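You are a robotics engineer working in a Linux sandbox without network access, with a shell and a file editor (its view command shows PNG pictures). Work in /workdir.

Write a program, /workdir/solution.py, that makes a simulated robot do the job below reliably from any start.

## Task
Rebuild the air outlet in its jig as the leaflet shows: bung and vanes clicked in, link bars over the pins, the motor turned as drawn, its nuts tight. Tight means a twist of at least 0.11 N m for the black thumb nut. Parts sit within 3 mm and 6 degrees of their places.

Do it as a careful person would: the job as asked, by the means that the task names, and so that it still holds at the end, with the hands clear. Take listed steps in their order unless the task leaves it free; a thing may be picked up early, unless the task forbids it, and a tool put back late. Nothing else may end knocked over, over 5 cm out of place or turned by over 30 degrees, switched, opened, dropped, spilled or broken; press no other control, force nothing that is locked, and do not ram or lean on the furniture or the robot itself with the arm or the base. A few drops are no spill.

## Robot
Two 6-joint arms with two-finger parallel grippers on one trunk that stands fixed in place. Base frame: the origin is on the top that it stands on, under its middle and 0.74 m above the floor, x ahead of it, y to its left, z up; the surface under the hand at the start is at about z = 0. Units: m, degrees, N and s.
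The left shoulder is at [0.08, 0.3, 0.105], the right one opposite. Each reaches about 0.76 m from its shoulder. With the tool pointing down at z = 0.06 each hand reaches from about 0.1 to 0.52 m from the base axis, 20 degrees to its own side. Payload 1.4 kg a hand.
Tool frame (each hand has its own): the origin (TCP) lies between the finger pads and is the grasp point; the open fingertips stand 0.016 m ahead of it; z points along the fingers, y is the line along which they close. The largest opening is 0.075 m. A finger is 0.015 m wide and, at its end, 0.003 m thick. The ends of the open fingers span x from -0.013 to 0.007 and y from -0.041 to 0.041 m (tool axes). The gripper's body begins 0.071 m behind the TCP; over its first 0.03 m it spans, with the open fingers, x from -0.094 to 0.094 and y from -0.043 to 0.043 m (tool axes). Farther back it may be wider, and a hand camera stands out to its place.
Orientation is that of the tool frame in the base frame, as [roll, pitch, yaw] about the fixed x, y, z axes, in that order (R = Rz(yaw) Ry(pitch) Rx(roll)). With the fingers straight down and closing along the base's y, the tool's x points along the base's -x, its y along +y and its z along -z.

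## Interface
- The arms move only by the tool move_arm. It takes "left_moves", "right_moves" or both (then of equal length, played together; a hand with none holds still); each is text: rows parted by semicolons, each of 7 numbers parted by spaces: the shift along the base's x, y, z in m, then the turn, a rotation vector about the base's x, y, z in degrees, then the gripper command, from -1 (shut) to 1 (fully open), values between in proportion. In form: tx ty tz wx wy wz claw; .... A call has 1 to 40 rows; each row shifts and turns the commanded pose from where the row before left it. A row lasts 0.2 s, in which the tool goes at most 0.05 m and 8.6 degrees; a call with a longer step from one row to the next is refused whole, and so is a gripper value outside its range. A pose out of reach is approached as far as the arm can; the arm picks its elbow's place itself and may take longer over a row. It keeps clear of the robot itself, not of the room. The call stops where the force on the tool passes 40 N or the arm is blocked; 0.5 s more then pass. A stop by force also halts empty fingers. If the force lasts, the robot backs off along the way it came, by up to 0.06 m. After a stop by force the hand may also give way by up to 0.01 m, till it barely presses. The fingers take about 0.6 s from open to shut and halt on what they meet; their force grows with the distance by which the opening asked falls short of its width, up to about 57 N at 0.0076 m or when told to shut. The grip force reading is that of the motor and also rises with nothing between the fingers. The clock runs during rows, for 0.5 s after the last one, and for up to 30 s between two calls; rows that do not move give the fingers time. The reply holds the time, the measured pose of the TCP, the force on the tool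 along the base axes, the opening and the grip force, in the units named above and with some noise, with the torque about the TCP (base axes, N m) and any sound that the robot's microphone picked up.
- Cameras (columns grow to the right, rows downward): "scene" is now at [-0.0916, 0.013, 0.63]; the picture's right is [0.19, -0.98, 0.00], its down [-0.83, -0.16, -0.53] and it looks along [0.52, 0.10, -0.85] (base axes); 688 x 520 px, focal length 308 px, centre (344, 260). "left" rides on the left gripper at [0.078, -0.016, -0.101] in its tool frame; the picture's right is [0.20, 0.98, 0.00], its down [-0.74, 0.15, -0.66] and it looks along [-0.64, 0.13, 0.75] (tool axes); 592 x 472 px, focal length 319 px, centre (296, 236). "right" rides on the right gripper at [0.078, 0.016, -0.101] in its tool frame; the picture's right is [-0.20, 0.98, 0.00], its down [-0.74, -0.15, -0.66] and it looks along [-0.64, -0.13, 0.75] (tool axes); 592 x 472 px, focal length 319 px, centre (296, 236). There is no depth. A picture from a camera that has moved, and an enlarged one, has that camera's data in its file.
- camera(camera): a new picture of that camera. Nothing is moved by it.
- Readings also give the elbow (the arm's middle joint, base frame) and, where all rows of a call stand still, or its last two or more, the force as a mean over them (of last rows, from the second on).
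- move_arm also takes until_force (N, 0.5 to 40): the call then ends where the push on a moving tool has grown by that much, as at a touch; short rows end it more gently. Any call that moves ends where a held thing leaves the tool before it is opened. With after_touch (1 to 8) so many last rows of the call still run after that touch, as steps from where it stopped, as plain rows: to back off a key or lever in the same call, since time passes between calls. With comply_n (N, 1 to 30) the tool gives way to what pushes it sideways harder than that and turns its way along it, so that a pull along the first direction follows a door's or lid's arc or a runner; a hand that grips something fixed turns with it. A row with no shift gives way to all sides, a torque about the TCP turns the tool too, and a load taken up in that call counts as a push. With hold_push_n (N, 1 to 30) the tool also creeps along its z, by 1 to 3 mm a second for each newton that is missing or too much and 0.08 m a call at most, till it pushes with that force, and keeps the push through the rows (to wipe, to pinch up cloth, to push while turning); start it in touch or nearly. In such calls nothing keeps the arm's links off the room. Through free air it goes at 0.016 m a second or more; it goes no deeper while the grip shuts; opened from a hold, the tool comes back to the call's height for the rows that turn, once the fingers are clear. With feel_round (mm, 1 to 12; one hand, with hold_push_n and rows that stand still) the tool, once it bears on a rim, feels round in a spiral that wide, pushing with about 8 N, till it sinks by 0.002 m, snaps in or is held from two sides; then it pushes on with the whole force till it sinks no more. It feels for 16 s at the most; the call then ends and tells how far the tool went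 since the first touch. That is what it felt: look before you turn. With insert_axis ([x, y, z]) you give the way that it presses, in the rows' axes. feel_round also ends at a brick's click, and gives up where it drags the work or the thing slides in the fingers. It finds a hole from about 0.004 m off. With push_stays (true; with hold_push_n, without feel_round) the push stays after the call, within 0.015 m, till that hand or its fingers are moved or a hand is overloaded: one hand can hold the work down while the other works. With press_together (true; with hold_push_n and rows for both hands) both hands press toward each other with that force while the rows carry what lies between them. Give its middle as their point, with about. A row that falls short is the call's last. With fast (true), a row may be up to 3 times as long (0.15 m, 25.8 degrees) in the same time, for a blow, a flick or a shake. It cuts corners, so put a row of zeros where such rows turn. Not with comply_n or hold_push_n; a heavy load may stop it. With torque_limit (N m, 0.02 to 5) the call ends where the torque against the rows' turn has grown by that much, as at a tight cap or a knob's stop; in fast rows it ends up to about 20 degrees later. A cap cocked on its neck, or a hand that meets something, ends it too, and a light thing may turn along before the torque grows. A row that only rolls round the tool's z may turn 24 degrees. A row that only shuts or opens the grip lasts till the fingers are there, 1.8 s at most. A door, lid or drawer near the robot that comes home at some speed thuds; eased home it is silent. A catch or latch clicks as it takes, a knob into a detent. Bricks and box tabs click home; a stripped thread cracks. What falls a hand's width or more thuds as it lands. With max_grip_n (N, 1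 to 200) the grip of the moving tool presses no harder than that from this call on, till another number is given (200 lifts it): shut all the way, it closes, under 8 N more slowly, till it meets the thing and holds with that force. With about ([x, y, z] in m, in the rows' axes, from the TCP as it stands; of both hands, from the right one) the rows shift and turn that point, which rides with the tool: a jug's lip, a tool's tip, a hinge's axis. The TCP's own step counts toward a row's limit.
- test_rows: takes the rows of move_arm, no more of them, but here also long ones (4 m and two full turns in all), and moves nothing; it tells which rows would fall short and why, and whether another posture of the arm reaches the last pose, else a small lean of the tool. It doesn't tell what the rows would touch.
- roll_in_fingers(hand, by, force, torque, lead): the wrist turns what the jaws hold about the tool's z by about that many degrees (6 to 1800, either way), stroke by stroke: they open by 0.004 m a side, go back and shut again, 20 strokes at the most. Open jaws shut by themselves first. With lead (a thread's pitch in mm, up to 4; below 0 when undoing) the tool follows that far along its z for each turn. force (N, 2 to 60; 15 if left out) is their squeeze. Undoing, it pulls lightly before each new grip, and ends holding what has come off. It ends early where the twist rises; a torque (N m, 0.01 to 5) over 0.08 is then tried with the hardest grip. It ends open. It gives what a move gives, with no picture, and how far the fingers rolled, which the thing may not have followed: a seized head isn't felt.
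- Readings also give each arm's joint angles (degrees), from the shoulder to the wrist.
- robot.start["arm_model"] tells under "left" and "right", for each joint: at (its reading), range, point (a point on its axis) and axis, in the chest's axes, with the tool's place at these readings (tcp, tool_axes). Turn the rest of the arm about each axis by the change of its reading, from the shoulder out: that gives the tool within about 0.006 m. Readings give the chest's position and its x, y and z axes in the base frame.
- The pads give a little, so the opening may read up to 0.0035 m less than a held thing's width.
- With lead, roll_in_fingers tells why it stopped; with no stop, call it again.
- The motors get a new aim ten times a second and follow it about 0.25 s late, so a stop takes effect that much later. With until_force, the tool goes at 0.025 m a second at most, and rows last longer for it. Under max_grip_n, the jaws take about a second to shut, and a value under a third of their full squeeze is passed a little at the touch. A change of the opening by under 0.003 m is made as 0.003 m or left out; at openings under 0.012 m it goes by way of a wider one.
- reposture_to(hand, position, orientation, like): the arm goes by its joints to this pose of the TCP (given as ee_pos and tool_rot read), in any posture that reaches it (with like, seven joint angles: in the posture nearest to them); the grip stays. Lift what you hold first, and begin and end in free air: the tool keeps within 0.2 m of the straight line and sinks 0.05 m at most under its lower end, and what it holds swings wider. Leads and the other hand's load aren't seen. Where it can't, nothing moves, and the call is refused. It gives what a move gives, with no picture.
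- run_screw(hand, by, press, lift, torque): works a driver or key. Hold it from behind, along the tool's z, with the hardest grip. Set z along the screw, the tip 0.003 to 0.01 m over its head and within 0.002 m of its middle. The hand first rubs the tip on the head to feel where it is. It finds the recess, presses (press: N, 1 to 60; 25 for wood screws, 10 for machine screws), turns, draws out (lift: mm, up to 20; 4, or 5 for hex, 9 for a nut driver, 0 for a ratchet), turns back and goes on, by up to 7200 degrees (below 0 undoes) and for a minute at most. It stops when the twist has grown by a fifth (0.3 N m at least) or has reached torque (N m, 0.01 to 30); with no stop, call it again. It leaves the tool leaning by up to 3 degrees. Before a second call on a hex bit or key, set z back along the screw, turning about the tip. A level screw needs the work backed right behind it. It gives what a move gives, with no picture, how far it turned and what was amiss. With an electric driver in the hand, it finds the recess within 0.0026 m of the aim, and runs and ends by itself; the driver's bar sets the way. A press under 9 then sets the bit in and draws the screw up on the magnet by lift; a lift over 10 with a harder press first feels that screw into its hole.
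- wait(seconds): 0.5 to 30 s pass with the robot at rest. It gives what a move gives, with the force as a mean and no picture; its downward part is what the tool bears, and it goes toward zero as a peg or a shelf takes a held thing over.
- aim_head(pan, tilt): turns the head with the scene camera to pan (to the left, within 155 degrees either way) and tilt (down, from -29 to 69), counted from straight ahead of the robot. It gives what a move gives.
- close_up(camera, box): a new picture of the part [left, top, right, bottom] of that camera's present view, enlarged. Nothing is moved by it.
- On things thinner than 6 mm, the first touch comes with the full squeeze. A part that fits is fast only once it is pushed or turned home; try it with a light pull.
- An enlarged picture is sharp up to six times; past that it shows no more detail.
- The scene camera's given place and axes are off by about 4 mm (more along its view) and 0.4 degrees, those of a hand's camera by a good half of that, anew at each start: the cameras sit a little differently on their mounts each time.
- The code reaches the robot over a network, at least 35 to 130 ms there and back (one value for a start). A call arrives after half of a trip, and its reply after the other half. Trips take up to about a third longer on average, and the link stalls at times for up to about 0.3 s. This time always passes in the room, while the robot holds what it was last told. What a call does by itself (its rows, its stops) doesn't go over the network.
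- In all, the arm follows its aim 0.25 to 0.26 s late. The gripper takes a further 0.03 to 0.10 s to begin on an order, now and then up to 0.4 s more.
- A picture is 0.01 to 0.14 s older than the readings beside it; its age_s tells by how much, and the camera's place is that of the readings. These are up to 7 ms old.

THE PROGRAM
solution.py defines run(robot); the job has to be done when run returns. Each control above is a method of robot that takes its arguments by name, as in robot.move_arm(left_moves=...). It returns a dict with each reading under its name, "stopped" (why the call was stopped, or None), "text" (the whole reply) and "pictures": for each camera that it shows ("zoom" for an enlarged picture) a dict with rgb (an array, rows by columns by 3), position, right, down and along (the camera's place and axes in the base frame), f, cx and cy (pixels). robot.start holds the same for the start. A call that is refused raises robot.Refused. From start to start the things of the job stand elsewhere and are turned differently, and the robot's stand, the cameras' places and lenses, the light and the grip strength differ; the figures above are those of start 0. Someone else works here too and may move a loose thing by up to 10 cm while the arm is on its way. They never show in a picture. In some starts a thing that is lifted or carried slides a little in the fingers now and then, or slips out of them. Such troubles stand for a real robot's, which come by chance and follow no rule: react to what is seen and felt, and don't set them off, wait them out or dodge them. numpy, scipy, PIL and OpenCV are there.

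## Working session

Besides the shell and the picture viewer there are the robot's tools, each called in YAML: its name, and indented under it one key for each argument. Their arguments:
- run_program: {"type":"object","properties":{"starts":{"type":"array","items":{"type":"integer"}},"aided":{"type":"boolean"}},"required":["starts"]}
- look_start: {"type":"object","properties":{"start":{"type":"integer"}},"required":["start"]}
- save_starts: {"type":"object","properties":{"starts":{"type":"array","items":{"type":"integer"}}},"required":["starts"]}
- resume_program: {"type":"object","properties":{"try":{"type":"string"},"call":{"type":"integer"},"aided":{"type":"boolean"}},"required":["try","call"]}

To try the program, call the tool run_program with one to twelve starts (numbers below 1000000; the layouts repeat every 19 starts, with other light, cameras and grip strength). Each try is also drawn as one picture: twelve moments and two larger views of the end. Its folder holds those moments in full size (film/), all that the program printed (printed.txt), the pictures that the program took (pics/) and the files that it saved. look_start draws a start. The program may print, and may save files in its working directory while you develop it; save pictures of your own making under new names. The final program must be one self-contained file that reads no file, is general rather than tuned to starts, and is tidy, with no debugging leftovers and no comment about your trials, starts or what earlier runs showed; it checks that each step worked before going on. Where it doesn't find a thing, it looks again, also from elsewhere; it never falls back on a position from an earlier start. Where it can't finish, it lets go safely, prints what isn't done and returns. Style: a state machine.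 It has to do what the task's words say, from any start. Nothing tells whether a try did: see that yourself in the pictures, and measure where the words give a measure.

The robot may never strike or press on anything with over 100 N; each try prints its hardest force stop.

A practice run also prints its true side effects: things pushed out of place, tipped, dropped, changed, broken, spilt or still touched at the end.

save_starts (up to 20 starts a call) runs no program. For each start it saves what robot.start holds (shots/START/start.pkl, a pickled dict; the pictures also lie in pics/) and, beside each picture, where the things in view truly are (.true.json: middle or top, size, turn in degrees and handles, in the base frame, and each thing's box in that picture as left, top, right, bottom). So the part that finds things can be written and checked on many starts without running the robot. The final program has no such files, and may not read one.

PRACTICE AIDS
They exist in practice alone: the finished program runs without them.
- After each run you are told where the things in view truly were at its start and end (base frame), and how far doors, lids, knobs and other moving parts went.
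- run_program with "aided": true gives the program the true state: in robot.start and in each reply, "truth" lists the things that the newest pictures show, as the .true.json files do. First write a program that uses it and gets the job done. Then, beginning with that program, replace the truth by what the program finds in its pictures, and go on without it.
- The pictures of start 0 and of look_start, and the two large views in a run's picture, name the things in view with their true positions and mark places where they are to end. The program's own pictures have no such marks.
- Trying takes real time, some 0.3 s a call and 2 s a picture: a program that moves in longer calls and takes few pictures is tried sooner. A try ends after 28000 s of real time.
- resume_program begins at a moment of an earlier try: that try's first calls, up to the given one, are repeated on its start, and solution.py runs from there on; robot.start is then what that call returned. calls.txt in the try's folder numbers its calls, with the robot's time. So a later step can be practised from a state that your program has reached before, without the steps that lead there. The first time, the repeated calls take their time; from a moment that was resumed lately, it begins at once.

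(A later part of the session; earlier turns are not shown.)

run_program:
  starts: [114,115,116,117,118,119,120,121,122,123,124,125]

```text
start 114: the program ran to its end; ended at 1213 s after 630 calls; force stops 0; side effects: none; picture: runs/040_start114/film.png
truly, at the start (base frame, m): link bar middle [0.384, 0.477, 0.021], turned -112.0 degrees; link bar middle [0.43, 0.459, 0.021], turned -112.0 degrees; swing motor middle [0.371, -0.34, 0.019], turned -14.0 degrees; air vane middle [0.475, 0.282, 0.042], turned -95.0 degrees; air vane middle [0.471, 0.242, 0.042], turned -95.0 degrees; air vane middle [0.467, 0.202, 0.042], turned -95.0 degrees; air vane middle [0.464, 0.162, 0.042], turned -95.0 degrees; air vane middle [0.434, -0.113, 0.042], turned -96.0 degrees; air vane middle [0.43, -0.153, 0.042], turned -96.0 degrees; air vane middle [0.426, -0.193, 0.042], turned -96.0 degrees; air vane middle [0.422, -0.233, 0.042], turned -96.0 degrees; black thumb nut middle [0.236, -0.189, 0.009], turned -10.0 degrees; black thumb nut middle [0.506, -0.105, 0.009], turned 124.0 degrees; drain bung middle [0.521, -0.312, 0.013], turned 178.0 degrees; motor board middle [0.402, -0.36, 0.01], turned -90.0 degrees; vane board middle [0.473, 0.222, 0.01], turned -95.0 degrees
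truly, at the end (base frame, m): link bar middle [0.336, 0.163, 0.065], turned -90.0 degrees; link bar middle [0.43, 0.459, 0.021], turned -112.0 degrees; swing motor middle [0.251, -0.305, 0.011], turned 2.0 degrees; air vane middle [0.314, 0.22, 0.044], turned -90.0 degrees; air vane middle [0.314, 0.182, 0.044], turned -90.0 degrees; air vane middle [0.314, 0.144, 0.044], turned -90.0 degrees; air vane middle [0.314, 0.106, 0.044], turned -90.0 degrees; air vane middle [0.434, -0.113, 0.042], turned -96.0 degrees; air vane middle [0.43, -0.153, 0.042], turned -96.0 degrees; air vane middle [0.426, -0.193, 0.042], turned -96.0 degrees; air vane middle [0.485, -0.196, 0.006], turned 2.0 degrees; black thumb nut middle [0.291, -0.123, 0.038], turned -73.0 degrees; black thumb nut middle [0.345, -0.123, 0.038], turned -180.0 degrees; drain bung middle [0.15, -0.049, 0.011], turned -84.0 degrees; motor board middle [0.402, -0.36, 0.01], turned -90.0 degrees; vane board middle [0.432, -0.173, 0.01], turned -96.0 degrees
drain bung, set_down: dropped on purpose
drain bung, plan: no hand can bring it to its place
drain bung, plan: no hand can bring it to its place
drain bung, plan: no hand can bring it to its place
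drain bung, plan: no hand can bring it to its place
drain bung, plan: no hand can bring it to its place
drain bung, plan: no hand can bring it to its place
drain bung, plan: no hand can bring it to its place
drain bung, plan: no hand can bring it to its place
SKIPPED drain bung
vane 2, check: no click was heard
vane 3, check: no click was heard
link bar 1, insert: dropped on purpose
motor, insert: dropped on purpose
motor, set_down: dropped on purpose
motor, pick: the fingers shut to 33.6 mm
motor, press: it stands 6 mm over its seat and 2 mm beside it
motor, press: it stands 8 mm over its seat and 1 mm beside it
motor, pick: the fingers shut to 33.6 mm
motor, pick: the fingers shut to 33.6 mm
motor, pick: the fingers shut to 33.6 mm
motor, pick: the fingers shut to 33.6 mm
SKIPPED motor
nut 1, set_down: dropped on purpose
nut 1, set_down: dropped on purpose
nut 1: it is not where it was
nut 1: it is not where it was
nut 2, insert: dropped on purpose
nut 2: it is not where it was
nut 2: it is not where it was
nut 2, set_down: dropped on purpose
The outlet is rebuilt.
calls 630 real 1505

start 115: the program ran to its end; ended at 2061 s after 915 calls; force stops 0; side effects: none; picture: runs/040_start115/film.png
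truly, at the start (base frame, m): link bar middle [0.233, 0.342, 0.021], turned -70.0 degrees; link bar middle [0.281, 0.359, 0.021], turned -70.0 degrees; swing motor middle [0.397, -0.396, 0.011], turned 163.0 degrees; air vane middle [0.394, 0.11, 0.042], turned -103.0 degrees; air vane middle [0.385, 0.071, 0.042], turned -103.0 degrees; air vane middle [0.376, 0.032, 0.042], turned -103.0 degrees; air vane middle [0.368, -0.007, 0.042], turned -103.0 degrees; air vane middle [0.4, -0.19, 0.042], turned -73.0 degrees; air vane middle [0.412, -0.228, 0.042], turned -73.0 degrees; air vane middle [0.424, -0.266, 0.042], turned -73.0 degrees; air vane middle [0.436, -0.304, 0.042], turned -73.0 degrees; black thumb nut middle [0.38, -0.542, 0.009], turned -173.0 degrees; black thumb nut middle [0.53, -0.315, 0.009], turned -64.0 degrees; drain bung middle [0.201, -0.367, 0.013], turned 72.0 degrees; motor board middle [0.293, -0.42, 0.01], turned -90.0 degrees; link board middle [0.257, 0.35, 0.009], turned -70.0 degrees
truly, at the end (base frame, m): link bar middle [0.233, 0.342, 0.021], turned -70.0 degrees; link bar middle [0.287, 0.062, 0.065], turned 90.0 degrees; swing motor middle [0.269, -0.227, 0.021], turned -90.0 degrees; air vane middle [0.264, 0.12, 0.044], turned -90.0 degrees; air vane middle [0.264, 0.082, 0.044], turned -90.0 degrees; air vane middle [0.264, 0.044, 0.044], turned -90.0 degrees; air vane middle [0.264, 0.006, 0.044], turned -90.0 degrees; air vane middle [0.4, -0.19, 0.042], turned -73.0 degrees; air vane middle [0.412, -0.228, 0.042], turned -73.0 degrees; air vane middle [0.424, -0.266, 0.042], turned -73.0 degrees; air vane middle [0.436, -0.304, 0.042], turned -73.0 degrees; black thumb nut middle [0.278, -0.218, 0.041], turned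 -111.0 degrees; drain bung middle [0.256, 0.158, 0.024], turned 173.0 degrees; motor board middle [0.293, -0.42, 0.01], turned -90.0 degrees; vane board middle [0.422, -0.246, 0.01], turned -73.0 degrees; link board middle [0.257, 0.35, 0.009], turned -70.0 degrees
drain bung, insert: dropped on purpose
drain bung, check: no click was heard
vane 1, press: it stands 11 mm over its seat and 1 mm beside it
vane 2, check: no click was heard
vane 3, check: no click was heard
link bar 1, insert: dropped on purpose
motor, insert: dropped on purpose
nut 1, set_down: dropped on purpose
nut 1: it is not where it was
nut 1: it is not where it was
nut 1, insert: dropped on purpose
nut 1: it is not where it was
nut 1, find: it is not found
nut 1, find: it is not found
nut 1, find: it is not found
nut 1, find: it is not found
nut 1, find: it is not found
nut 1, find: it is not found
SKIPPED nut 1
nut 2, set_down: dropped on purpose
nut 2: it is not where it was
nut 2, find: it is not found
CUT OFF in nut 2
calls 915 real 2300

start 116: the program ran to its end; ended at 959 s after 516 calls; force stops 0; side effects: none; picture: runs/040_start116/film.png
truly, at the start (base frame, m): link bar middle [0.279, 0.398, 0.021], turned -56.0 degrees; link bar middle [0.321, 0.426, 0.021], turned -56.0 degrees; swing motor middle [0.16, -0.157, 0.011], turned -91.0 degrees; air vane middle [0.418, 0.224, 0.042], turned -80.0 degrees; air vane middle [0.425, 0.185, 0.042], turned -80.0 degrees; air vane middle [0.432, 0.146, 0.042], turned -80.0 degrees; air vane middle [0.44, 0.106, 0.042], turned -80.0 degrees; air vane middle [0.419, -0.053, 0.042], turned -89.0 degrees; air vane middle [0.42, -0.093, 0.042], turned -89.0 degrees; air vane middle [0.421, -0.133, 0.042],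 turned -89.0 degrees; air vane middle [0.421, -0.173, 0.042], turned -89.0 degrees; black thumb nut middle [0.521, -0.294, 0.009], turned -72.0 degrees; black thumb nut middle [0.396, -0.255, 0.009], turned 112.0 degrees; drain bung middle [0.249, -0.381, 0.021], turned -78.0 degrees; vane board middle [0.433, 0.166, 0.01], turned -80.0 degrees; link board middle [0.3, 0.412, 0.009], turned -56.0 degrees
truly, at the end (base frame, m): link bar middle [0.336, 0.162, 0.065], turned 90.0 degrees; link bar middle [0.419, 0.372, 0.006], turned -72.0 degrees; swing motor middle [0.319, -0.127, 0.021], turned -90.0 degrees; air vane middle [0.314, 0.22, 0.044], turned -90.0 degrees; air vane middle [0.314, 0.182, 0.044], turned -90.0 degrees; air vane middle [0.314, 0.144, 0.044], turned -91.0 degrees; air vane middle [0.314, 0.106, 0.044], turned -90.0 degrees; air vane middle [0.419, -0.053, 0.042], turned -89.0 degrees; air vane middle [0.42, -0.093, 0.042], turned -89.0 degrees; air vane middle [0.421, -0.133, 0.042], turned -89.0 degrees; air vane middle [0.421, -0.173, 0.042], turned -89.0 degrees; black thumb nut middle [0.468, -0.115, 0.009], turned 86.0 degrees; black thumb nut middle [0.382, -0.145, 0.01], turned 21.0 degrees; drain bung middle [0.306, 0.258, 0.024], turned -70.0 degrees; motor board middle [0.254, -0.32, 0.01], turned -79.0 degrees; link board middle [0.3, 0.412, 0.009], turned -56.0 degrees
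drain bung, set_down: dropped on purpose
drain bung, check: no click was heard
vane 2, check: no click was heard
vane 3, check: no click was heard
link bar 1, insert: dropped on purpose
link bar 1, find: it is not found
link bar 1, plan: no hand can bring it to its place
motor, insert: dropped on purpose
motor, insert: dropped on purpose
nut 1: it is not where it was
nut 1, insert: dropped on purpose
nut 1: it is not where it was
nut 1, plan: no hand can bring it to its place
nut 1, set_down: dropped on purpose
nut 1, plan: no hand can bring it to its place
nut 1, plan: no hand can bring it to its place
nut 1, plan: no hand can bring it to its place
nut 1, plan: no hand can bring it to its place
nut 1, plan: no hand can bring it to its place
SKIPPED nut 1
nut 2, plan: no hand can bring it to its place
nut 2, plan: no hand can bring it to its place
nut 2, plan: no hand can bring it to its place
nut 2, plan: no hand can bring it to its place
nut 2, plan: no hand can bring it to its place
nut 2, plan: no hand can bring it to its place
nut 2, plan: no hand can bring it to its place
nut 2, plan: no hand can bring it to its place
nut 2, plan: no hand can bring it to its place
SKIPPED nut 2
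The outlet is rebuilt.
calls 516 real 1188

start 117: the program ran to its end; ended at 1573 s after 820 calls; force stops 0; side effects: none; picture: runs/040_start117/film.png
truly, at the start (base frame, m): link bar middle [0.211, 0.393, 0.021], turned -68.0 degrees; link bar middle [0.258, 0.412, 0.021], turned -68.0 degrees; swing motor middle [0.46, -0.383, 0.011], turned 118.0 degrees; air vane middle [0.434, 0.252, 0.042], turned -83.0 degrees; air vane middle [0.439, 0.212, 0.042], turned -83.0 degrees; air vane middle [0.443, 0.172, 0.042], turned -83.0 degrees; air vane middle [0.448, 0.132, 0.042], turned -83.0 degrees; air vane middle [0.439, -0.135, 0.042], turned -90.0 degrees; air vane middle [0.439, -0.175, 0.042], turned -90.0 degrees; air vane middle [0.439, -0.215, 0.042], turned -90.0 degrees; air vane middle [0.439, -0.255, 0.042], turned -90.0 degrees; black thumb nut middle [0.506, -0.269, 0.009], turned -146.0 degrees; black thumb nut middle [0.149, -0.205, 0.009], turned -110.0 degrees; drain bung middle [0.401, -0.055, 0.013], turned -26.0 degrees; motor board middle [0.343, -0.37, 0.01], turned -90.0 degrees; vane board middle [0.443, -0.195, 0.01], turned -90.0 degrees
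truly, at the end (base frame, m): link bar middle [0.211, 0.393, 0.021], turned -68.0 degrees; link bar middle [0.329, 0.248, 0.02], turned 109.0 degrees; swing motor middle [0.317, -0.176, 0.021], turned -90.0 degrees; air vane middle [0.314, 0.17, 0.044], turned -90.0 degrees; air vane middle [0.314, 0.132, 0.044], turned -90.0 degrees; air vane middle [0.314, 0.094, 0.044], turned -90.0 degrees; air vane middle [0.314, 0.056, 0.044], turned -90.0 degrees; air vane middle [0.439, -0.135, 0.042], turned -90.0 degrees; air vane middle [0.439, -0.175, 0.042], turned -90.0 degrees; air vane middle [0.439, -0.215, 0.042], turned -90.0 degrees; air vane middle [0.439, -0.255, 0.042], turned -90.0 degrees; black thumb nut middle [0.29, -0.173, 0.038], turned 44.0 degrees; black thumb nut middle [0.345, -0.173, 0.038], turned 175.0 degrees; drain bung middle [0.306, 0.208, 0.024], turned 0.0 degrees; motor board middle [0.343, -0.37, 0.01], turned -90.0 degrees; link board middle [0.235, 0.403, 0.009], turned -68.0 degrees
drain bung, insert: dropped on purpose
drain bung, check: no click was heard
vane 2, check: no click was heard
vane 3, check: no click was heard
link bar 1, insert: dropped on purpose
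link bar 1: it is not where it was
link bar 1: it is not where it was
link bar 1: it is not where it was
link bar 1: it is not where it was
link bar 1: it is not where it was
link bar 1: it is not where it was
link bar 1: it is not where it was
link bar 1: it is not where it was
link bar 1: it is not where it was
link bar 1: it is not where it was
link bar 1: it is not where it was
link bar 1: it is not where it was
link bar 1: it is not where it was
link bar 1: it is not where it was
link bar 1: it is not where it was
link bar 1: it is not where it was
SKIPPED link bar 1
motor, insert: dropped on purpose
motor, insert: dropped on purpose
nut 1, insert: dropped on purpose
nut 2, set_down: dropped on purpose
nut 2, insert: dropped on purpose
The outlet is rebuilt.
calls 820 real 1859

start 118: the program ran to its end; ended at 2145 s after 966 calls; force stops 0; side effects: none; picture: runs/040_start118/film.png
truly, at the start (base frame, m): link bar middle [0.224, 0.211, 0.021], turned -122.0 degrees; link bar middle [0.267, 0.185, 0.021], turned -122.0 degrees; swing motor middle [0.437, -0.704, 0.011], turned 132.0 degrees; air vane middle [0.43, 0.088, 0.042], turned -87.0 degrees; air vane middle [0.432, 0.048, 0.042], turned -87.0 degrees; air vane middle [0.434, 0.008, 0.042], turned -87.0 degrees; air vane middle [0.436, -0.032, 0.042], turned -87.0 degrees; air vane middle [0.424, -0.238, 0.042], turned -97.0 degrees; air vane middle [0.419, -0.277, 0.042], turned -97.0 degrees; air vane middle [0.415, -0.317, 0.042], turned -97.0 degrees; air vane middle [0.41, -0.357, 0.042], turned -97.0 degrees; black thumb nut middle [0.231, -0.483, 0.009], turned 150.0 degrees; black thumb nut middle [0.085, -0.586, 0.009], turned 59.0 degrees; vane board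 middle [0.421, -0.298, 0.01], turned -97.0 degrees; outlet frame middle [0.318, -0.195, 0.022], turned -90.0 degrees; link board middle [0.245, 0.198, 0.009], turned -122.0 degrees
truly, at the end (base frame, m): link bar middle [0.336, -0.088, 0.065], turned 90.0 degrees; link bar middle [0.267, 0.185, 0.021], turned -122.0 degrees; swing motor middle [0.456, -0.565, 0.02], turned 0.0 degrees; air vane middle [0.314, -0.03, 0.044], turned -90.0 degrees; air vane middle [0.314, -0.068, 0.044], turned -90.0 degrees; air vane middle [0.314, -0.106, 0.044], turned -90.0 degrees; air vane middle [0.314, -0.144, 0.044], turned -90.0 degrees; air vane middle [0.424, -0.238, 0.042], turned -97.0 degrees; air vane middle [0.419, -0.277, 0.042], turned -97.0 degrees; air vane middle [0.415, -0.317, 0.042], turned -97.0 degrees; air vane middle [0.41, -0.357, 0.042], turned -97.0 degrees; black thumb nut middle [0.02, -0.12, 0.009], turned 130.0 degrees; black thumb nut middle [0.085, -0.586, 0.009], turned 59.0 degrees; drain bung middle [0.306, 0.008, 0.024], turned 12.0 degrees; motor board middle [0.343, -0.57, 0.01], turned -90.0 degrees; link board middle [0.245, 0.198, 0.009], turned -122.0 degrees
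drain bung: it is not where it was
drain bung, insert: dropped on purpose
drain bung, find: it is not found
drain bung, check: no click was heard
vane 2, check: no click was heard
vane 3, check: no click was heard
link bar 1, insert: dropped on purpose
motor, insert: dropped on purpose
motor, find: it is not found
motor, find: it is not found
motor, find: it is not found
motor, find: it is not found
motor, find: it is not found
motor, find: it is not found
motor, find: it is not found
motor, find: it is not found
SKIPPED motor
nut 1, set_down: dropped on purpose
CUT OFF in nut 1
calls 966 real 2304

start 119: the program ran to its end; ended at 942 s after 495 calls; force stops 0; side effects: none; picture: runs/040_start119/film.png
truly, at the start (base frame, m): link bar middle [0.306, 0.484, 0.021], turned -71.0 degrees; link bar middle [0.353, 0.5, 0.021], turned -71.0 degrees; swing motor middle [0.456, -0.262, 0.011], turned 32.0 degrees; air vane middle [0.384, 0.352, 0.042], turned -72.0 degrees; air vane middle [0.396, 0.314, 0.042], turned -72.0 degrees; air vane middle [0.408, 0.275, 0.042], turned -72.0 degrees; air vane middle [0.42, 0.237, 0.042], turned -72.0 degrees; air vane middle [0.391, 0.043, 0.042], turned -83.0 degrees; air vane middle [0.396, 0.004, 0.042], turned -83.0 degrees; air vane middle [0.402, -0.036, 0.042], turned -83.0 degrees; air vane middle [0.407, -0.076, 0.042], turned -83.0 degrees; black thumb nut middle [0.157, 0.035, 0.009], turned -89.0 degrees; black thumb nut middle [0.095, -0.018, 0.009], turned -157.0 degrees; drain bung middle [0.463, -0.134, 0.013], turned 147.0 degrees; vane board middle [0.406, 0.296, 0.01], turned -72.0 degrees; motor board middle [0.293, -0.27, 0.01], turned -90.0 degrees
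truly, at the end (base frame, m): link bar middle [0.306, 0.484, 0.021], turned -71.0 degrees; link bar middle [0.286, 0.214, 0.065], turned 91.0 degrees; swing motor middle [0.268, -0.077, 0.021], turned -90.0 degrees; air vane middle [0.264, 0.27, 0.044], turned -90.0 degrees; air vane middle [0.264, 0.232, 0.044], turned -90.0 degrees; air vane middle [0.264, 0.194, 0.044], turned -90.0 degrees; air vane middle [0.264, 0.156, 0.044], turned -90.0 degrees; air vane middle [0.391, 0.043, 0.042], turned -83.0 degrees; air vane middle [0.396, 0.004, 0.042], turned -83.0 degrees; air vane middle [0.402, -0.036, 0.042], turned -83.0 degrees; air vane middle [0.407, -0.076, 0.042], turned -83.0 degrees; black thumb nut middle [0.295, -0.073, 0.038], turned -59.0 degrees; black thumb nut middle [0.241, -0.073, 0.038], turned 121.0 degrees; drain bung middle [0.256, 0.308, 0.024], turned 75.0 degrees; motor board middle [0.293, -0.27, 0.01], turned -90.0 degrees; vane board middle [0.407, 0.296, 0.01], turned -72.0 degrees
drain bung, set_down: dropped on purpose
drain bung, pick: the fingers shut to 20.0 mm
drain bung, check: no click was heard
vane 2, check: no click was heard
vane 3, check: no click was heard
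link bar 1, insert: dropped on purpose
motor, insert: dropped on purpose
motor: it is not where it was
motor, insert: dropped on purpose
nut 1, insert: dropped on purpose
nut 1, set_down: dropped on purpose
nut 2, insert: dropped on purpose
nut 2, set_down: dropped on purpose
The outlet is rebuilt.
calls 495 real 1112

start 120: the program ran to its end; ended at 885 s after 490 calls; force stops 0; side effects: none; picture: runs/040_start120/film.png
truly, at the start (base frame, m): link bar middle [0.323, 0.397, 0.021], turned -79.0 degrees; link bar middle [0.372, 0.406, 0.021], turned -79.0 degrees; swing motor middle [0.152, -0.381, 0.011], turned 113.0 degrees; air vane middle [0.42, 0.205, 0.042], turned -83.0 degrees; air vane middle [0.425, 0.165, 0.042], turned -83.0 degrees; air vane middle [0.43, 0.126, 0.042], turned -83.0 degrees; air vane middle [0.435, 0.086, 0.042], turned -83.0 degrees; air vane middle [0.447, -0.122, 0.042], turned -88.0 degrees; air vane middle [0.448, -0.162, 0.042], turned -88.0 degrees; air vane middle [0.449, -0.202, 0.042], turned -88.0 degrees; air vane middle [0.45, -0.242, 0.042], turned -88.0 degrees; black thumb nut middle [0.291, -0.435, 0.017], turned -101.0 degrees; black thumb nut middle [0.531, -0.398, 0.009], turned -64.0 degrees; drain bung middle [0.18, -0.197, 0.013], turned -155.0 degrees; motor board middle [0.343, -0.37, 0.01], turned -90.0 degrees; link board middle [0.347, 0.401, 0.009], turned -79.0 degrees
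truly, at the end (base frame, m): link bar middle [0.323, 0.397, 0.021], turned -79.0 degrees; link bar middle [0.336, 0.113, 0.065], turned 90.0 degrees; swing motor middle [0.317, -0.177, 0.021], turned -90.0 degrees; air vane middle [0.314, 0.169, 0.044], turned -90.0 degrees; air vane middle [0.314, 0.131, 0.044], turned -90.0 degrees; air vane middle [0.314, 0.093, 0.044], turned -90.0 degrees; air vane middle [0.314, 0.055, 0.044], turned -90.0 degrees; air vane middle [0.447, -0.122, 0.042], turned -88.0 degrees; air vane middle [0.448, -0.162, 0.042], turned -88.0 degrees; air vane middle [0.449, -0.202, 0.042], turned -88.0 degrees; air vane middle [0.45, -0.242, 0.042], turned -88.0 degrees; black thumb nut middle [0.291, -0.173, 0.038], turned 0.0 degrees; black thumb nut middle [0.345, -0.173, 0.038], turned 90.0 degrees; drain bung middle [0.306, 0.208, 0.024], turned -94.0 degrees; motor board middle [0.343, -0.37, 0.01], turned -90.0 degrees; link board middle [0.347, 0.401, 0.009], turned -79.0 degrees
drain bung, insert: dropped on purpose
drain bung, check: no click was heard
vane 2, check: no click was heard
vane 3, check: no click was heard
link bar 1, insert: dropped on purpose
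motor, set_down: dropped on purpose
motor, insert: dropped on purpose
nut 1, set_down: dropped on purpose
nut 1, set_down: dropped on purpose
nut 2, insert: dropped on purpose
nut 2: it is not where it was
nut 2, set_down: dropped on purpose
The outlet is rebuilt.
calls 490 real 1067

start 121: the program ran to its end; ended at 2024 s after 948 calls; force stops 0; side effects: w outlet nut1 is still touched; picture: runs/040_start121/film.png
truly, at the start (base frame, m): link bar middle [0.299, 0.346, 0.021], turned -93.0 degrees; link bar middle [0.349, 0.344, 0.021], turned -93.0 degrees; swing motor middle [0.129, -0.45, 0.011], turned -1.0 degrees; air vane middle [0.412, 0.22, 0.042], turned -79.0 degrees; air vane middle [0.419, 0.181, 0.042], turned -79.0 degrees; air vane middle [0.426, 0.141, 0.042], turned -79.0 degrees; air vane middle [0.434, 0.102, 0.042], turned -79.0 degrees; air vane middle [0.479, -0.035, 0.042], turned -105.0 degrees; air vane middle [0.469, -0.074, 0.042], turned -105.0 degrees; air vane middle [0.458, -0.112, 0.042], turned -105.0 degrees; air vane middle [0.448, -0.151, 0.042], turned -105.0 degrees; black thumb nut middle [0.469, -0.29, 0.009], turned -141.0 degrees; black thumb nut middle [0.267, -0.265, 0.009], turned -39.0 degrees; drain bung middle [0.505, -0.243, 0.013], turned -88.0 degrees; link board middle [0.324, 0.345, 0.009], turned -93.0 degrees; motor board middle [0.343, -0.37, 0.01], turned -90.0 degrees
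truly, at the end (base frame, m): link bar middle [0.336, 0.113, 0.065], turned 90.0 degrees; link bar middle [0.349, 0.344, 0.021], turned -92.0 degrees; swing motor middle [0.331, -0.271, 0.021], turned -159.0 degrees; air vane middle [0.314, 0.17, 0.044], turned -90.0 degrees; air vane middle [0.314, 0.132, 0.044], turned -90.0 degrees; air vane middle [0.314, 0.094, 0.044], turned -90.0 degrees; air vane middle [0.314, 0.056, 0.044], turned -90.0 degrees; air vane middle [0.479, -0.035, 0.042], turned -105.0 degrees; air vane middle [0.469, -0.074, 0.042], turned -105.0 degrees; air vane middle [0.458, -0.112, 0.042], turned -105.0 degrees; air vane middle [0.448, -0.151, 0.042], turned -105.0 degrees; black thumb nut middle [0.469, -0.29, 0.009], turned -141.0 degrees; black thumb nut middle [0.173, -0.075, 0.047], turned -148.0 degrees; drain bung middle [0.306, 0.208, 0.024], turned 16.0 degrees; outlet frame middle [0.318, 0.005, 0.022], turned -90.0 degrees; link board middle [0.324, 0.345, 0.009], turned -93.0 degrees
drain bung, set_down: dropped on purpose
drain bung: it is not where it was
drain bung, check: no click was heard
vane 2, check: no click was heard
vane 3, check: no click was heard
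link bar 1, insert: dropped on purpose
link bar 1: it is not where it was
link bar 1: it is not where it was
link bar 1: it is not where it was
link bar 1: it is not where it was
link bar 1: it is not where it was
link bar 1: it is not where it was
link bar 1: it is not where it was
motor, insert: dropped on purpose
motor, find: it is not found
motor, plan: no hand can bring it to its place
motor, plan: no hand can bring it to its place
motor, find: it is not found
motor, plan: no hand can bring it to its place
motor: it is not where it was
motor, plan: no hand can bring it to its place
motor, find: it is not found
motor, find: it is not found
SKIPPED motor
CUT OFF in nut 1
calls 948 real 2304

start 122: the program ran to its end; ended at 1165 s after 585 calls; force stops 0; side effects: none; picture: runs/040_start122/film.png
truly, at the start (base frame, m): link bar middle [0.23, 0.424, 0.021], turned -111.0 degrees; link bar middle [0.277, 0.406, 0.021], turned -111.0 degrees; swing motor middle [0.183, -0.276, 0.011], turned -40.0 degrees; air vane middle [0.484, 0.26, 0.042], turned -85.0 degrees; air vane middle [0.488, 0.22, 0.042], turned -85.0 degrees; air vane middle [0.491, 0.181, 0.042], turned -85.0 degrees; air vane middle [0.495, 0.141, 0.042], turned -85.0 degrees; air vane middle [0.44, -0.034, 0.042], turned -65.0 degrees; air vane middle [0.456, -0.071, 0.042], turned -65.0 degrees; air vane middle [0.473, -0.107, 0.042], turned -65.0 degrees; air vane middle [0.49, -0.143, 0.042], turned -65.0 degrees; black thumb nut middle [0.466, -0.294, 0.009], turned -172.0 degrees; black thumb nut middle [0.243, -0.395, 0.009], turned -148.0 degrees; drain bung middle [0.416, -0.217, 0.013], turned -50.0 degrees; motor board middle [0.343, -0.37, 0.01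], turned -90.0 degrees; vane board middle [0.493, 0.201, 0.01], turned -85.0 degrees
truly, at the end (base frame, m): link bar middle [0.335, 0.113, 0.065], turned 90.0 degrees; link bar middle [0.277, 0.406, 0.021], turned -111.0 degrees; swing motor middle [0.317, -0.176, 0.021], turned -90.0 degrees; air vane middle [0.314, 0.17, 0.044], turned -90.0 degrees; air vane middle [0.314, 0.132, 0.044], turned -90.0 degrees; air vane middle [0.314, 0.094, 0.044], turned -90.0 degrees; air vane middle [0.314, 0.056, 0.044], turned -90.0 degrees; air vane middle [0.44, -0.034, 0.042], turned -65.0 degrees; air vane middle [0.456, -0.071, 0.042], turned -65.0 degrees; air vane middle [0.473, -0.107, 0.042], turned -65.0 degrees; air vane middle [0.49, -0.143, 0.042], turned -65.0 degrees; black thumb nut middle [0.345, -0.173, 0.038], turned 45.0 degrees; black thumb nut middle [0.291, -0.173, 0.038], turned -29.0 degrees; drain bung middle [0.306, 0.208, 0.024], turned -18.0 degrees; motor board middle [0.343, -0.37, 0.01], turned -90.0 degrees; link board middle [0.254, 0.415, 0.009], turned -111.0 degrees
drain bung, set_down: dropped on purpose
drain bung, pick: the fingers shut to 20.1 mm
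drain bung, check: no click was heard
vane 2, check: no click was heard
vane 3, check: no click was heard
link bar 1, insert: dropped on purpose
motor, set_down: dropped on purpose
motor, insert: dropped on purpose
motor: it is not where it was
nut 1, set_down: dropped on purpose
nut 1, set_down: dropped on purpose
nut 2, set_down: dropped on purpose
nut 2, set_down: dropped on purpose
The outlet is rebuilt.
calls 585 real 1381

start 123: the program ran to its end; ended at 2187 s after 914 calls; force stops 0; side effects: none; picture: runs/040_start123/film.png
truly, at the start (base frame, m): link bar middle [0.342, 0.396, 0.021], turned -79.0 degrees; link bar middle [0.392, 0.406, 0.021], turned -79.0 degrees; swing motor middle [0.59, -0.401, 0.011], turned 32.0 degrees; air vane middle [0.43, 0.206, 0.042], turned -78.0 degrees; air vane middle [0.438, 0.167, 0.042], turned -78.0 degrees; air vane middle [0.446, 0.128, 0.042], turned -78.0 degrees; air vane middle [0.454, 0.089, 0.042], turned -78.0 degrees; air vane middle [0.412, -0.045, 0.042], turned -76.0 degrees; air vane middle [0.422, -0.083, 0.042], turned -76.0 degrees; air vane middle [0.432, -0.122, 0.042], turned -76.0 degrees; air vane middle [0.442, -0.161, 0.042], turned -76.0 degrees; black thumb nut middle [0.468, -0.276, 0.009], turned 58.0 degrees; black thumb nut middle [0.249, -0.31, 0.009], turned -93.0 degrees; drain bung middle [0.58, -0.258, 0.013], turned 73.0 degrees; motor board middle [0.343, -0.37, 0.01], turned -90.0 degrees; link board middle [0.367, 0.401, 0.009], turned -79.0 degrees
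truly, at the end (base frame, m): link bar middle [0.343, 0.396, 0.021], turned -79.0 degrees; link bar middle [0.336, 0.113, 0.065], turned -90.0 degrees; swing motor middle [0.392, -0.098, 0.018], turned 90.0 degrees; air vane middle [0.314, 0.17, 0.044], turned -90.0 degrees; air vane middle [0.314, 0.132, 0.044], turned -90.0 degrees; air vane middle [0.314, 0.094, 0.044], turned -90.0 degrees; air vane middle [0.314, 0.056, 0.044], turned -90.0 degrees; air vane middle [0.412, -0.045, 0.042], turned -76.0 degrees; air vane middle [0.425, -0.073, 0.046], turned -75.0 degrees; air vane middle [0.432, -0.122, 0.042], turned -76.0 degrees; air vane middle [0.442, -0.161, 0.042], turned -76.0 degrees; black thumb nut middle [0.345, -0.173, 0.038], turned 30.0 degrees; black thumb nut middle [0.327, -0.169, 0.022], turned -5.0 degrees; drain bung middle [0.306, 0.208, 0.024], turned 139.0 degrees; vane board middle [0.431, -0.102, 0.01], turned -75.0 degrees; motor board middle [0.343, -0.37, 0.01], turned -90.0 degrees
drain bung, insert: dropped on purpose
drain bung, check: no click was heard
vane 2, check: no click was heard
vane 3, check: no click was heard
link bar 1, insert: dropped on purpose
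motor, set_down: dropped on purpose
motor, plan: no hand can bring it to its place
motor, plan: no hand can bring it to its place
motor, plan: no hand can bring it to its place
motor, plan: no hand can bring it to its place
motor: it is not where it was
motor, plan: no hand can bring it to its place
motor, plan: no hand can bring it to its place
motor, find: it is not found
motor, plan: no hand can bring it to its place
SKIPPED motor
nut 1, insert: dropped on purpose
nut 1, set_down: dropped on purpose
nut 2, set_down: dropped on purpose
CUT OFF in nut 2
calls 914 real 2303

start 124: the program ran to its end; ended at 682 s after 386 calls; force stops 0; side effects: none; picture: runs/040_start124/film.png
truly, at the start (base frame, m): link bar middle [0.231, 0.437, 0.021], turned -118.0 degrees; swing motor middle [0.166, -0.253, 0.011], turned 0.0 degrees; air vane middle [0.424, 0.373, 0.042], turned -87.0 degrees; air vane middle [0.426, 0.333, 0.042], turned -87.0 degrees; air vane middle [0.428, 0.293, 0.042], turned -87.0 degrees; air vane middle [0.431, 0.253, 0.042], turned -87.0 degrees; air vane middle [0.454, 0.018, 0.042], turned -83.0 degrees; air vane middle [0.459, -0.022, 0.042], turned -83.0 degrees; air vane middle [0.463, -0.062, 0.042], turned -83.0 degrees; air vane middle [0.468, -0.101, 0.042], turned -83.0 degrees; black thumb nut middle [0.451, -0.284, 0.017], turned 102.0 degrees; black thumb nut middle [0.551, -0.093, 0.009], turned -78.0 degrees; drain bung middle [0.216, -0.36, 0.013], turned 107.0 degrees; motor board middle [0.396, -0.285, 0.01], turned -86.0 degrees; vane board middle [0.431, 0.313, 0.01], turned -87.0 degrees; outlet frame middle [0.318, 0.105, 0.022], turned -90.0 degrees
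truly, at the end (base frame, m): link bar middle [0.337, 0.213, 0.065], turned 90.0 degrees; link bar middle [0.231, 0.437, 0.021], turned -118.0 degrees; swing motor middle [0.318, -0.076, 0.021], turned -90.0 degrees; air vane middle [0.314, 0.27, 0.044], turned -90.0 degrees; air vane middle [0.314, 0.232, 0.044], turned -90.0 degrees; air vane middle [0.314, 0.194, 0.044], turned -91.0 degrees; air vane middle [0.314, 0.156, 0.044], turned -90.0 degrees; air vane middle [0.454, 0.018, 0.042], turned -83.0 degrees; air vane middle [0.459, -0.022, 0.042], turned -83.0 degrees; air vane middle [0.463, -0.062, 0.042], turned -83.0 degrees; air vane middle [0.468, -0.101, 0.042], turned -83.0 degrees; black thumb nut middle [0.345, -0.073, 0.038], turned -60.0 degrees; black thumb nut middle [0.551, -0.093, 0.009], turned -78.0 degrees; drain bung middle [0.306, 0.308, 0.024], turned -120.0 degrees; motor board middle [0.396, -0.285, 0.01], turned -86.0 degrees; vane board middle [0.432, 0.313, 0.01], turned -87.0 degrees
drain bung, set_down: dropped on purpose
drain bung, check: no click was heard
vane 2, check: no click was heard
vane 3, check: no click was heard
link bar 1, insert: dropped on purpose
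motor, set_down: dropped on purpose
motor, insert: dropped on purpose
nut 1, plan: no hand can bring it to its place
nut 1, plan: no hand can bring it to its place
nut 1, plan: no hand can bring it to its place
nut 1, insert: dropped on purpose
nut 2, plan: no hand can bring it to its place
nut 2, plan: no hand can bring it to its place
nut 2, plan: no hand can bring it to its place
nut 2, plan: no hand can bring it to its place
nut 2, plan: no hand can bring it to its place
nut 2, plan: no hand can bring it to its place
nut 2, plan: no hand can bring it to its place
nut 2, plan: no hand can bring it to its place
nut 2, plan: no hand can bring it to its place
SKIPPED nut 2
The outlet is rebuilt.
calls 386 real 805

start 125: the program ran to its end; ended at 1799 s after 796 calls; force stops 0; side effects: none; picture: runs/040_start125/film.png
truly, at the start (base frame, m): link bar middle [0.234, 0.343, 0.021], turned -74.0 degrees; link bar middle [0.282, 0.357, 0.021], turned -74.0 degrees; swing motor middle [0.307, -0.333, 0.016], turned -39.0 degrees; air vane middle [0.372, 0.1, 0.042], turned -83.0 degrees; air vane middle [0.376, 0.061, 0.042], turned -83.0 degrees; air vane middle [0.381, 0.021, 0.042], turned -83.0 degrees; air vane middle [0.385, -0.019, 0.042], turned -83.0 degrees; air vane middle [0.397, -0.204, 0.042], turned -84.0 degrees; air vane middle [0.401, -0.244, 0.042], turned -84.0 degrees; air vane middle [0.405, -0.284, 0.042], turned -84.0 degrees; air vane middle [0.409, -0.323, 0.042], turned -84.0 degrees; black thumb nut middle [0.091, -0.428, 0.009], turned -4.0 degrees; black thumb nut middle [0.425, -0.549, 0.009], turned -36.0 degrees; drain bung middle [0.404, -0.462, 0.013], turned -21.0 degrees; vane board middle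 [0.407, -0.263, 0.01], turned -84.0 degrees; link board middle [0.258, 0.35, 0.009], turned -74.0 degrees
truly, at the end (base frame, m): link bar middle [0.234, 0.343, 0.021], turned -74.0 degrees; link bar middle [0.286, 0.063, 0.065], turned 90.0 degrees; air vane middle [0.264, 0.12, 0.044], turned -90.0 degrees; air vane middle [0.264, 0.082, 0.044], turned -90.0 degrees; air vane middle [0.264, 0.044, 0.044], turned -90.0 degrees; air vane middle [0.264, 0.006, 0.044], turned -90.0 degrees; air vane middle [0.397, -0.204, 0.042], turned -84.0 degrees; air vane middle [0.401, -0.244, 0.042], turned -84.0 degrees; air vane middle [0.406, -0.283, 0.042], turned -84.0 degrees; air vane middle [0.41, -0.324, 0.042], turned -83.0 degrees; black thumb nut middle [0.295, -0.223, 0.038], turned -120.0 degrees; black thumb nut middle [0.241, -0.223, 0.038], turned 148.0 degrees; drain bung middle [0.256, 0.158, 0.024], turned -122.0 degrees; link board middle [0.258, 0.35, 0.009], turned -74.0 degrees; motor board middle [0.293, -0.42, 0.01], turned -90.0 degrees; vane board middle [0.407, -0.263, 0.01], turned -84.0 degrees
drain bung, insert: dropped on purpose
drain bung: it is not where it was
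drain bung, check: no click was heard
vane 2, check: no click was heard
vane 3, check: no click was heard
link bar 1, insert: dropped on purpose
motor, insert: dropped on purpose
motor, pick: the fingers shut to 33.6 mm
motor, pick: the fingers shut to 33.6 mm
motor, pick: the fingers shut to 33.6 mm
motor, set_down: dropped on purpose
motor, find: it is not found
motor, find: it is not found
motor, find: it is not found
motor, pick: the fingers shut to 33.6 mm
SKIPPED motor
nut 1, set_down: dropped on purpose
nut 1, insert: dropped on purpose
nut 1: it is not where it was
nut 1: it is not where it was
nut 1: it is not where it was
nut 1: it is not where it was
nut 1: it is not where it was
nut 1: it is not where it was
nut 1: it is not where it was
nut 1: it is not where it was
nut 1: it is not where it was
nut 1: it is not where it was
nut 2, insert: dropped on purpose
nut 2, set_down: dropped on purpose
nut 2: it is not where it was
The outlet is rebuilt.
calls 796 real 1978
```

```bash
cd /workdir; grep -v "steer\|swing\|press \|recover\|choose\| frame " runs/040_start114/log.txt | awk '$1>=45' | cut -c1-170 | sed -n 1,26p; echo; grep -v "steer\|swing\|press \|recover\|choose\| frame " runs/040_start114/log.txt | grep -A60 -m1 "motor plan" | cut -c1-170 | grep "fit\|move\|DROP\|SETB"
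```

```text
  45   survey right [  83.5 -259.1  273.1] walls [ 780. -540.  680.] lost ['motor']
  46    fit motor OK sup 1.00 n300 col 0.98 sh 1.00 at [ 369.  -334.4   20.1] yaw 76 up 1.00 moved [-0.5  1.5  1.1  0.1  0.1  2.4] n026
  46 WORLD leaflet (array([641.3, -16.3, 130.1]), 7)
  46 WORLD vane board (array([ 428.2, -167. ,   38. ]), -5)
  46 WORLD vane board (array([468.3, 227.8,  38. ]), -5)
  46 WORLD link board (array([401.9, 473.4,   8.5]), 159)
  46 WORLD motor board (array([ 399.9, -353.2,    9.9]), 0)
  46 WORLD link bar (array([424.7, 464.8,  21. ]), 159)
  46 WORLD link bar (array([377.8, 480.1,  21. ]), 158)
  46 WORLD motor (array([ 370.2, -334.7,   19. ]), 76)
  46 WORLD bung (array([ 519. , -305.3,   13. ]), 129)
  46 WORLD nut (array([ 233.8, -183.8,    8.9]), -9)
  46 WORLD nut (array([503.5, -98.9,   8.9]), 124)
  47 drain bung plan t73 real124 right F[-1.4  0.2 -1.9] gap 75.0
  47   move right relay w16 cost 3.9 to [140.  20.   0.] lean 15>15
  47 drain bung pick t73 real130 right F[-1.4  0.2 -1.9] gap 75.0
  50    fit bung OK sup 0.96 n193 col 0.98 sh 1.00 at [ 521.1 -306.4   14. ] yaw -8 up 1.00 moved [ 2.2 -0.9  1.  -0.2 -0.  -1.6] n027
  52    fit bung OK sup 0.96 n236 col 0.97 sh 1.00 at [ 520.8 -306.4   14. ] yaw -6 up 1.00 moved [-0.3 -0.1 -0.1 -0.2 -0.   0.2] n028
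  55 drain bung set_down t91 real143 right off [ 382.2 -326.6   17.5] [ -0.2  -0.1 -65.8] F[-2.3  0.  -2.8] gap 14.4
  59 DROPPED [ -88.5 -105.    95.1]
  59   SETBACK Stopped('dropped on purpose')
  60 drain bung plan t101 real151 right F[ 0.2  0.1 -0.1] gap 20.1
  60 drain bung find t101 real151 right F[ 0.2  0.1 -0.1] gap 20.1
  61   survey right [ 188.6 -131.4  214.9] walls [ 780. -540.  680.] lost ['bung']
  62    fit bung NO sup 1.00 n114 col 0.74 sh 0.48 at [148.1 -43.8  11. ] yaw 176 up -0.25 moved [  2.1 -10.1   6.9 -38.7  -0.5   9.7] n029
  62    fit bung NO sup 1.00 n114 col 0.70 sh 0.46 at [148.1 -43.8  11. ] yaw -137 up -0.25 moved [  2.1 -10.1   6.9 -38.2  -5.7  -4.9] n030

 237   move right final w41 cost 0.1 to [ 316.3 -117.4   10. ] lean 0>0
 242    fit motor OK sup 0.89 n288 col 0.98 sh 1.00 at [ 368.9 -335.2   19.6] yaw 76 up 1.00 moved [-0.8  1.3  0.6  0.5  0.2  0.1] n078
 244    fit motor OK sup 0.90 n353 col 0.97 sh 0.98 at [ 369.8 -335.1   19.7] yaw 76 up 1.00 moved [ 0.2 -0.9  0.1  0.3  0.2 -0.2] n079
 251 DROPPED [  43.5 -252.7  142. ]
 251   SETBACK Stopped('dropped on purpose')
 258    fit bung OK sup 0.96 n161 col 0.89 sh 0.85 at [147.9 -43.7  11.2] yaw 177 up -0.25 moved [  0.9  -3.4   1.6 -29.6  -0.4   7.4] n081
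 270    fit motor OK sup 0.63 n128 col 0.62 sh 1.00 at [ 588.8 -265.     9.6] yaw -64 up 1.00 moved [12.5 -2.3 -1.4 -0.4  0.1  0.9] n085
 270   move right relay w35 cost 9.6 to [ 242.5 -298.5    0. ] lean 40>40
 275    fit motor OK sup 0.55 n184 col 0.62 sh 1.00 at [ 595.6 -263.7   10.4] yaw 116 up 1.00 moved [-2.5 -7.3 -0.7 -0.8  0.3 -0.3] n086
 275   move right relay w35 cost 9.8 to [160.   77.1   0. ] lean 40>40
 278    fit motor OK sup 0.60 n194 col 0.62 sh 1.00 at [ 595.6 -264.     9.9] yaw 116 up 1.00 moved [-0.3  0.1 -0.5 -0.4  0.2  0.3] n087
 280    fit motor OK sup 0.60 n243 col 0.56 sh 1.00 at [ 595.5 -263.7    9.7] yaw 116 up 1.00 moved [ 0.3 -0.1 -0.2 -0.4  0.   0.4] n088
 291 DROPPED [-150.1   17.2   78.9]
 291   SETBACK Stopped('dropped on purpose')
 292   move right final w41 cost 0.9 to [ 316.3 -117.4   10. ] lean 0>0
 295    fit motor OK sup 0.67 n205 col 0.65 sh 1.00 at [187.   68.4  10. ] yaw -13 up 1.00 moved [ 27.4 -11.7  -1.1  -0.6   1.3 -13.2] n089
 295   move right final w41 cost 0.9 to [ 316.3 -117.4   10. ] lean 0>0
 299    fit motor OK sup 0.65 n203 col 0.84 sh 1.00 at [189.6  75.8  11.2] yaw 167 up 1.00 moved [-0.8 -8.4  1.1 -3.5 -0.3 -0.1] n090
 299   move right final w41 cost 1.0 to [ 316.3 -117.4   10. ] lean 0>0
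 303    fit motor OK sup 0.66 n206 col 0.76 sh 1.00 at [189.1  75.4  10.3] yaw 167 up 1.00 moved [ 0.5  0.7 -0.9  1.1 -0.8  0.1] n091
 305    fit motor OK sup 0.67 n232 col 0.76 sh 1.00 at [189.1  75.2  10.2] yaw 167 up 1.00 moved [ 0.1  0.2 -0.1  0.1 -0.6 -0.1] n092
 307   SETBACK Setback('the fingers shut to 33.6 mm')
 309   move right final w35 cost 2.4 to [ 316.3 -117.4   10. ] lean 8>8
 312    fit motor OK sup 0.69 n218 col 0.66 sh 1.00 at [189.2  77.4  10.7] yaw 167 up 1.00 moved [ 0.7 -2.4  0.4 -1.1 -1.4  0.3] n093
 314    fit motor OK sup 0.64 n241 col 0.65 sh 1.00 at [188.8  77.1  10.5] yaw 167 up 1.00 moved [ 0.4  0.3 -0.2 -0.5 -0.4 -0.4] n094
 348   SETBACK Setback('it stands 6 mm over its seat and 2 mm beside it')
 348   move right final w35 cost 3.1 to [ 316.3 -117.4   10. ] lean 8>8
```

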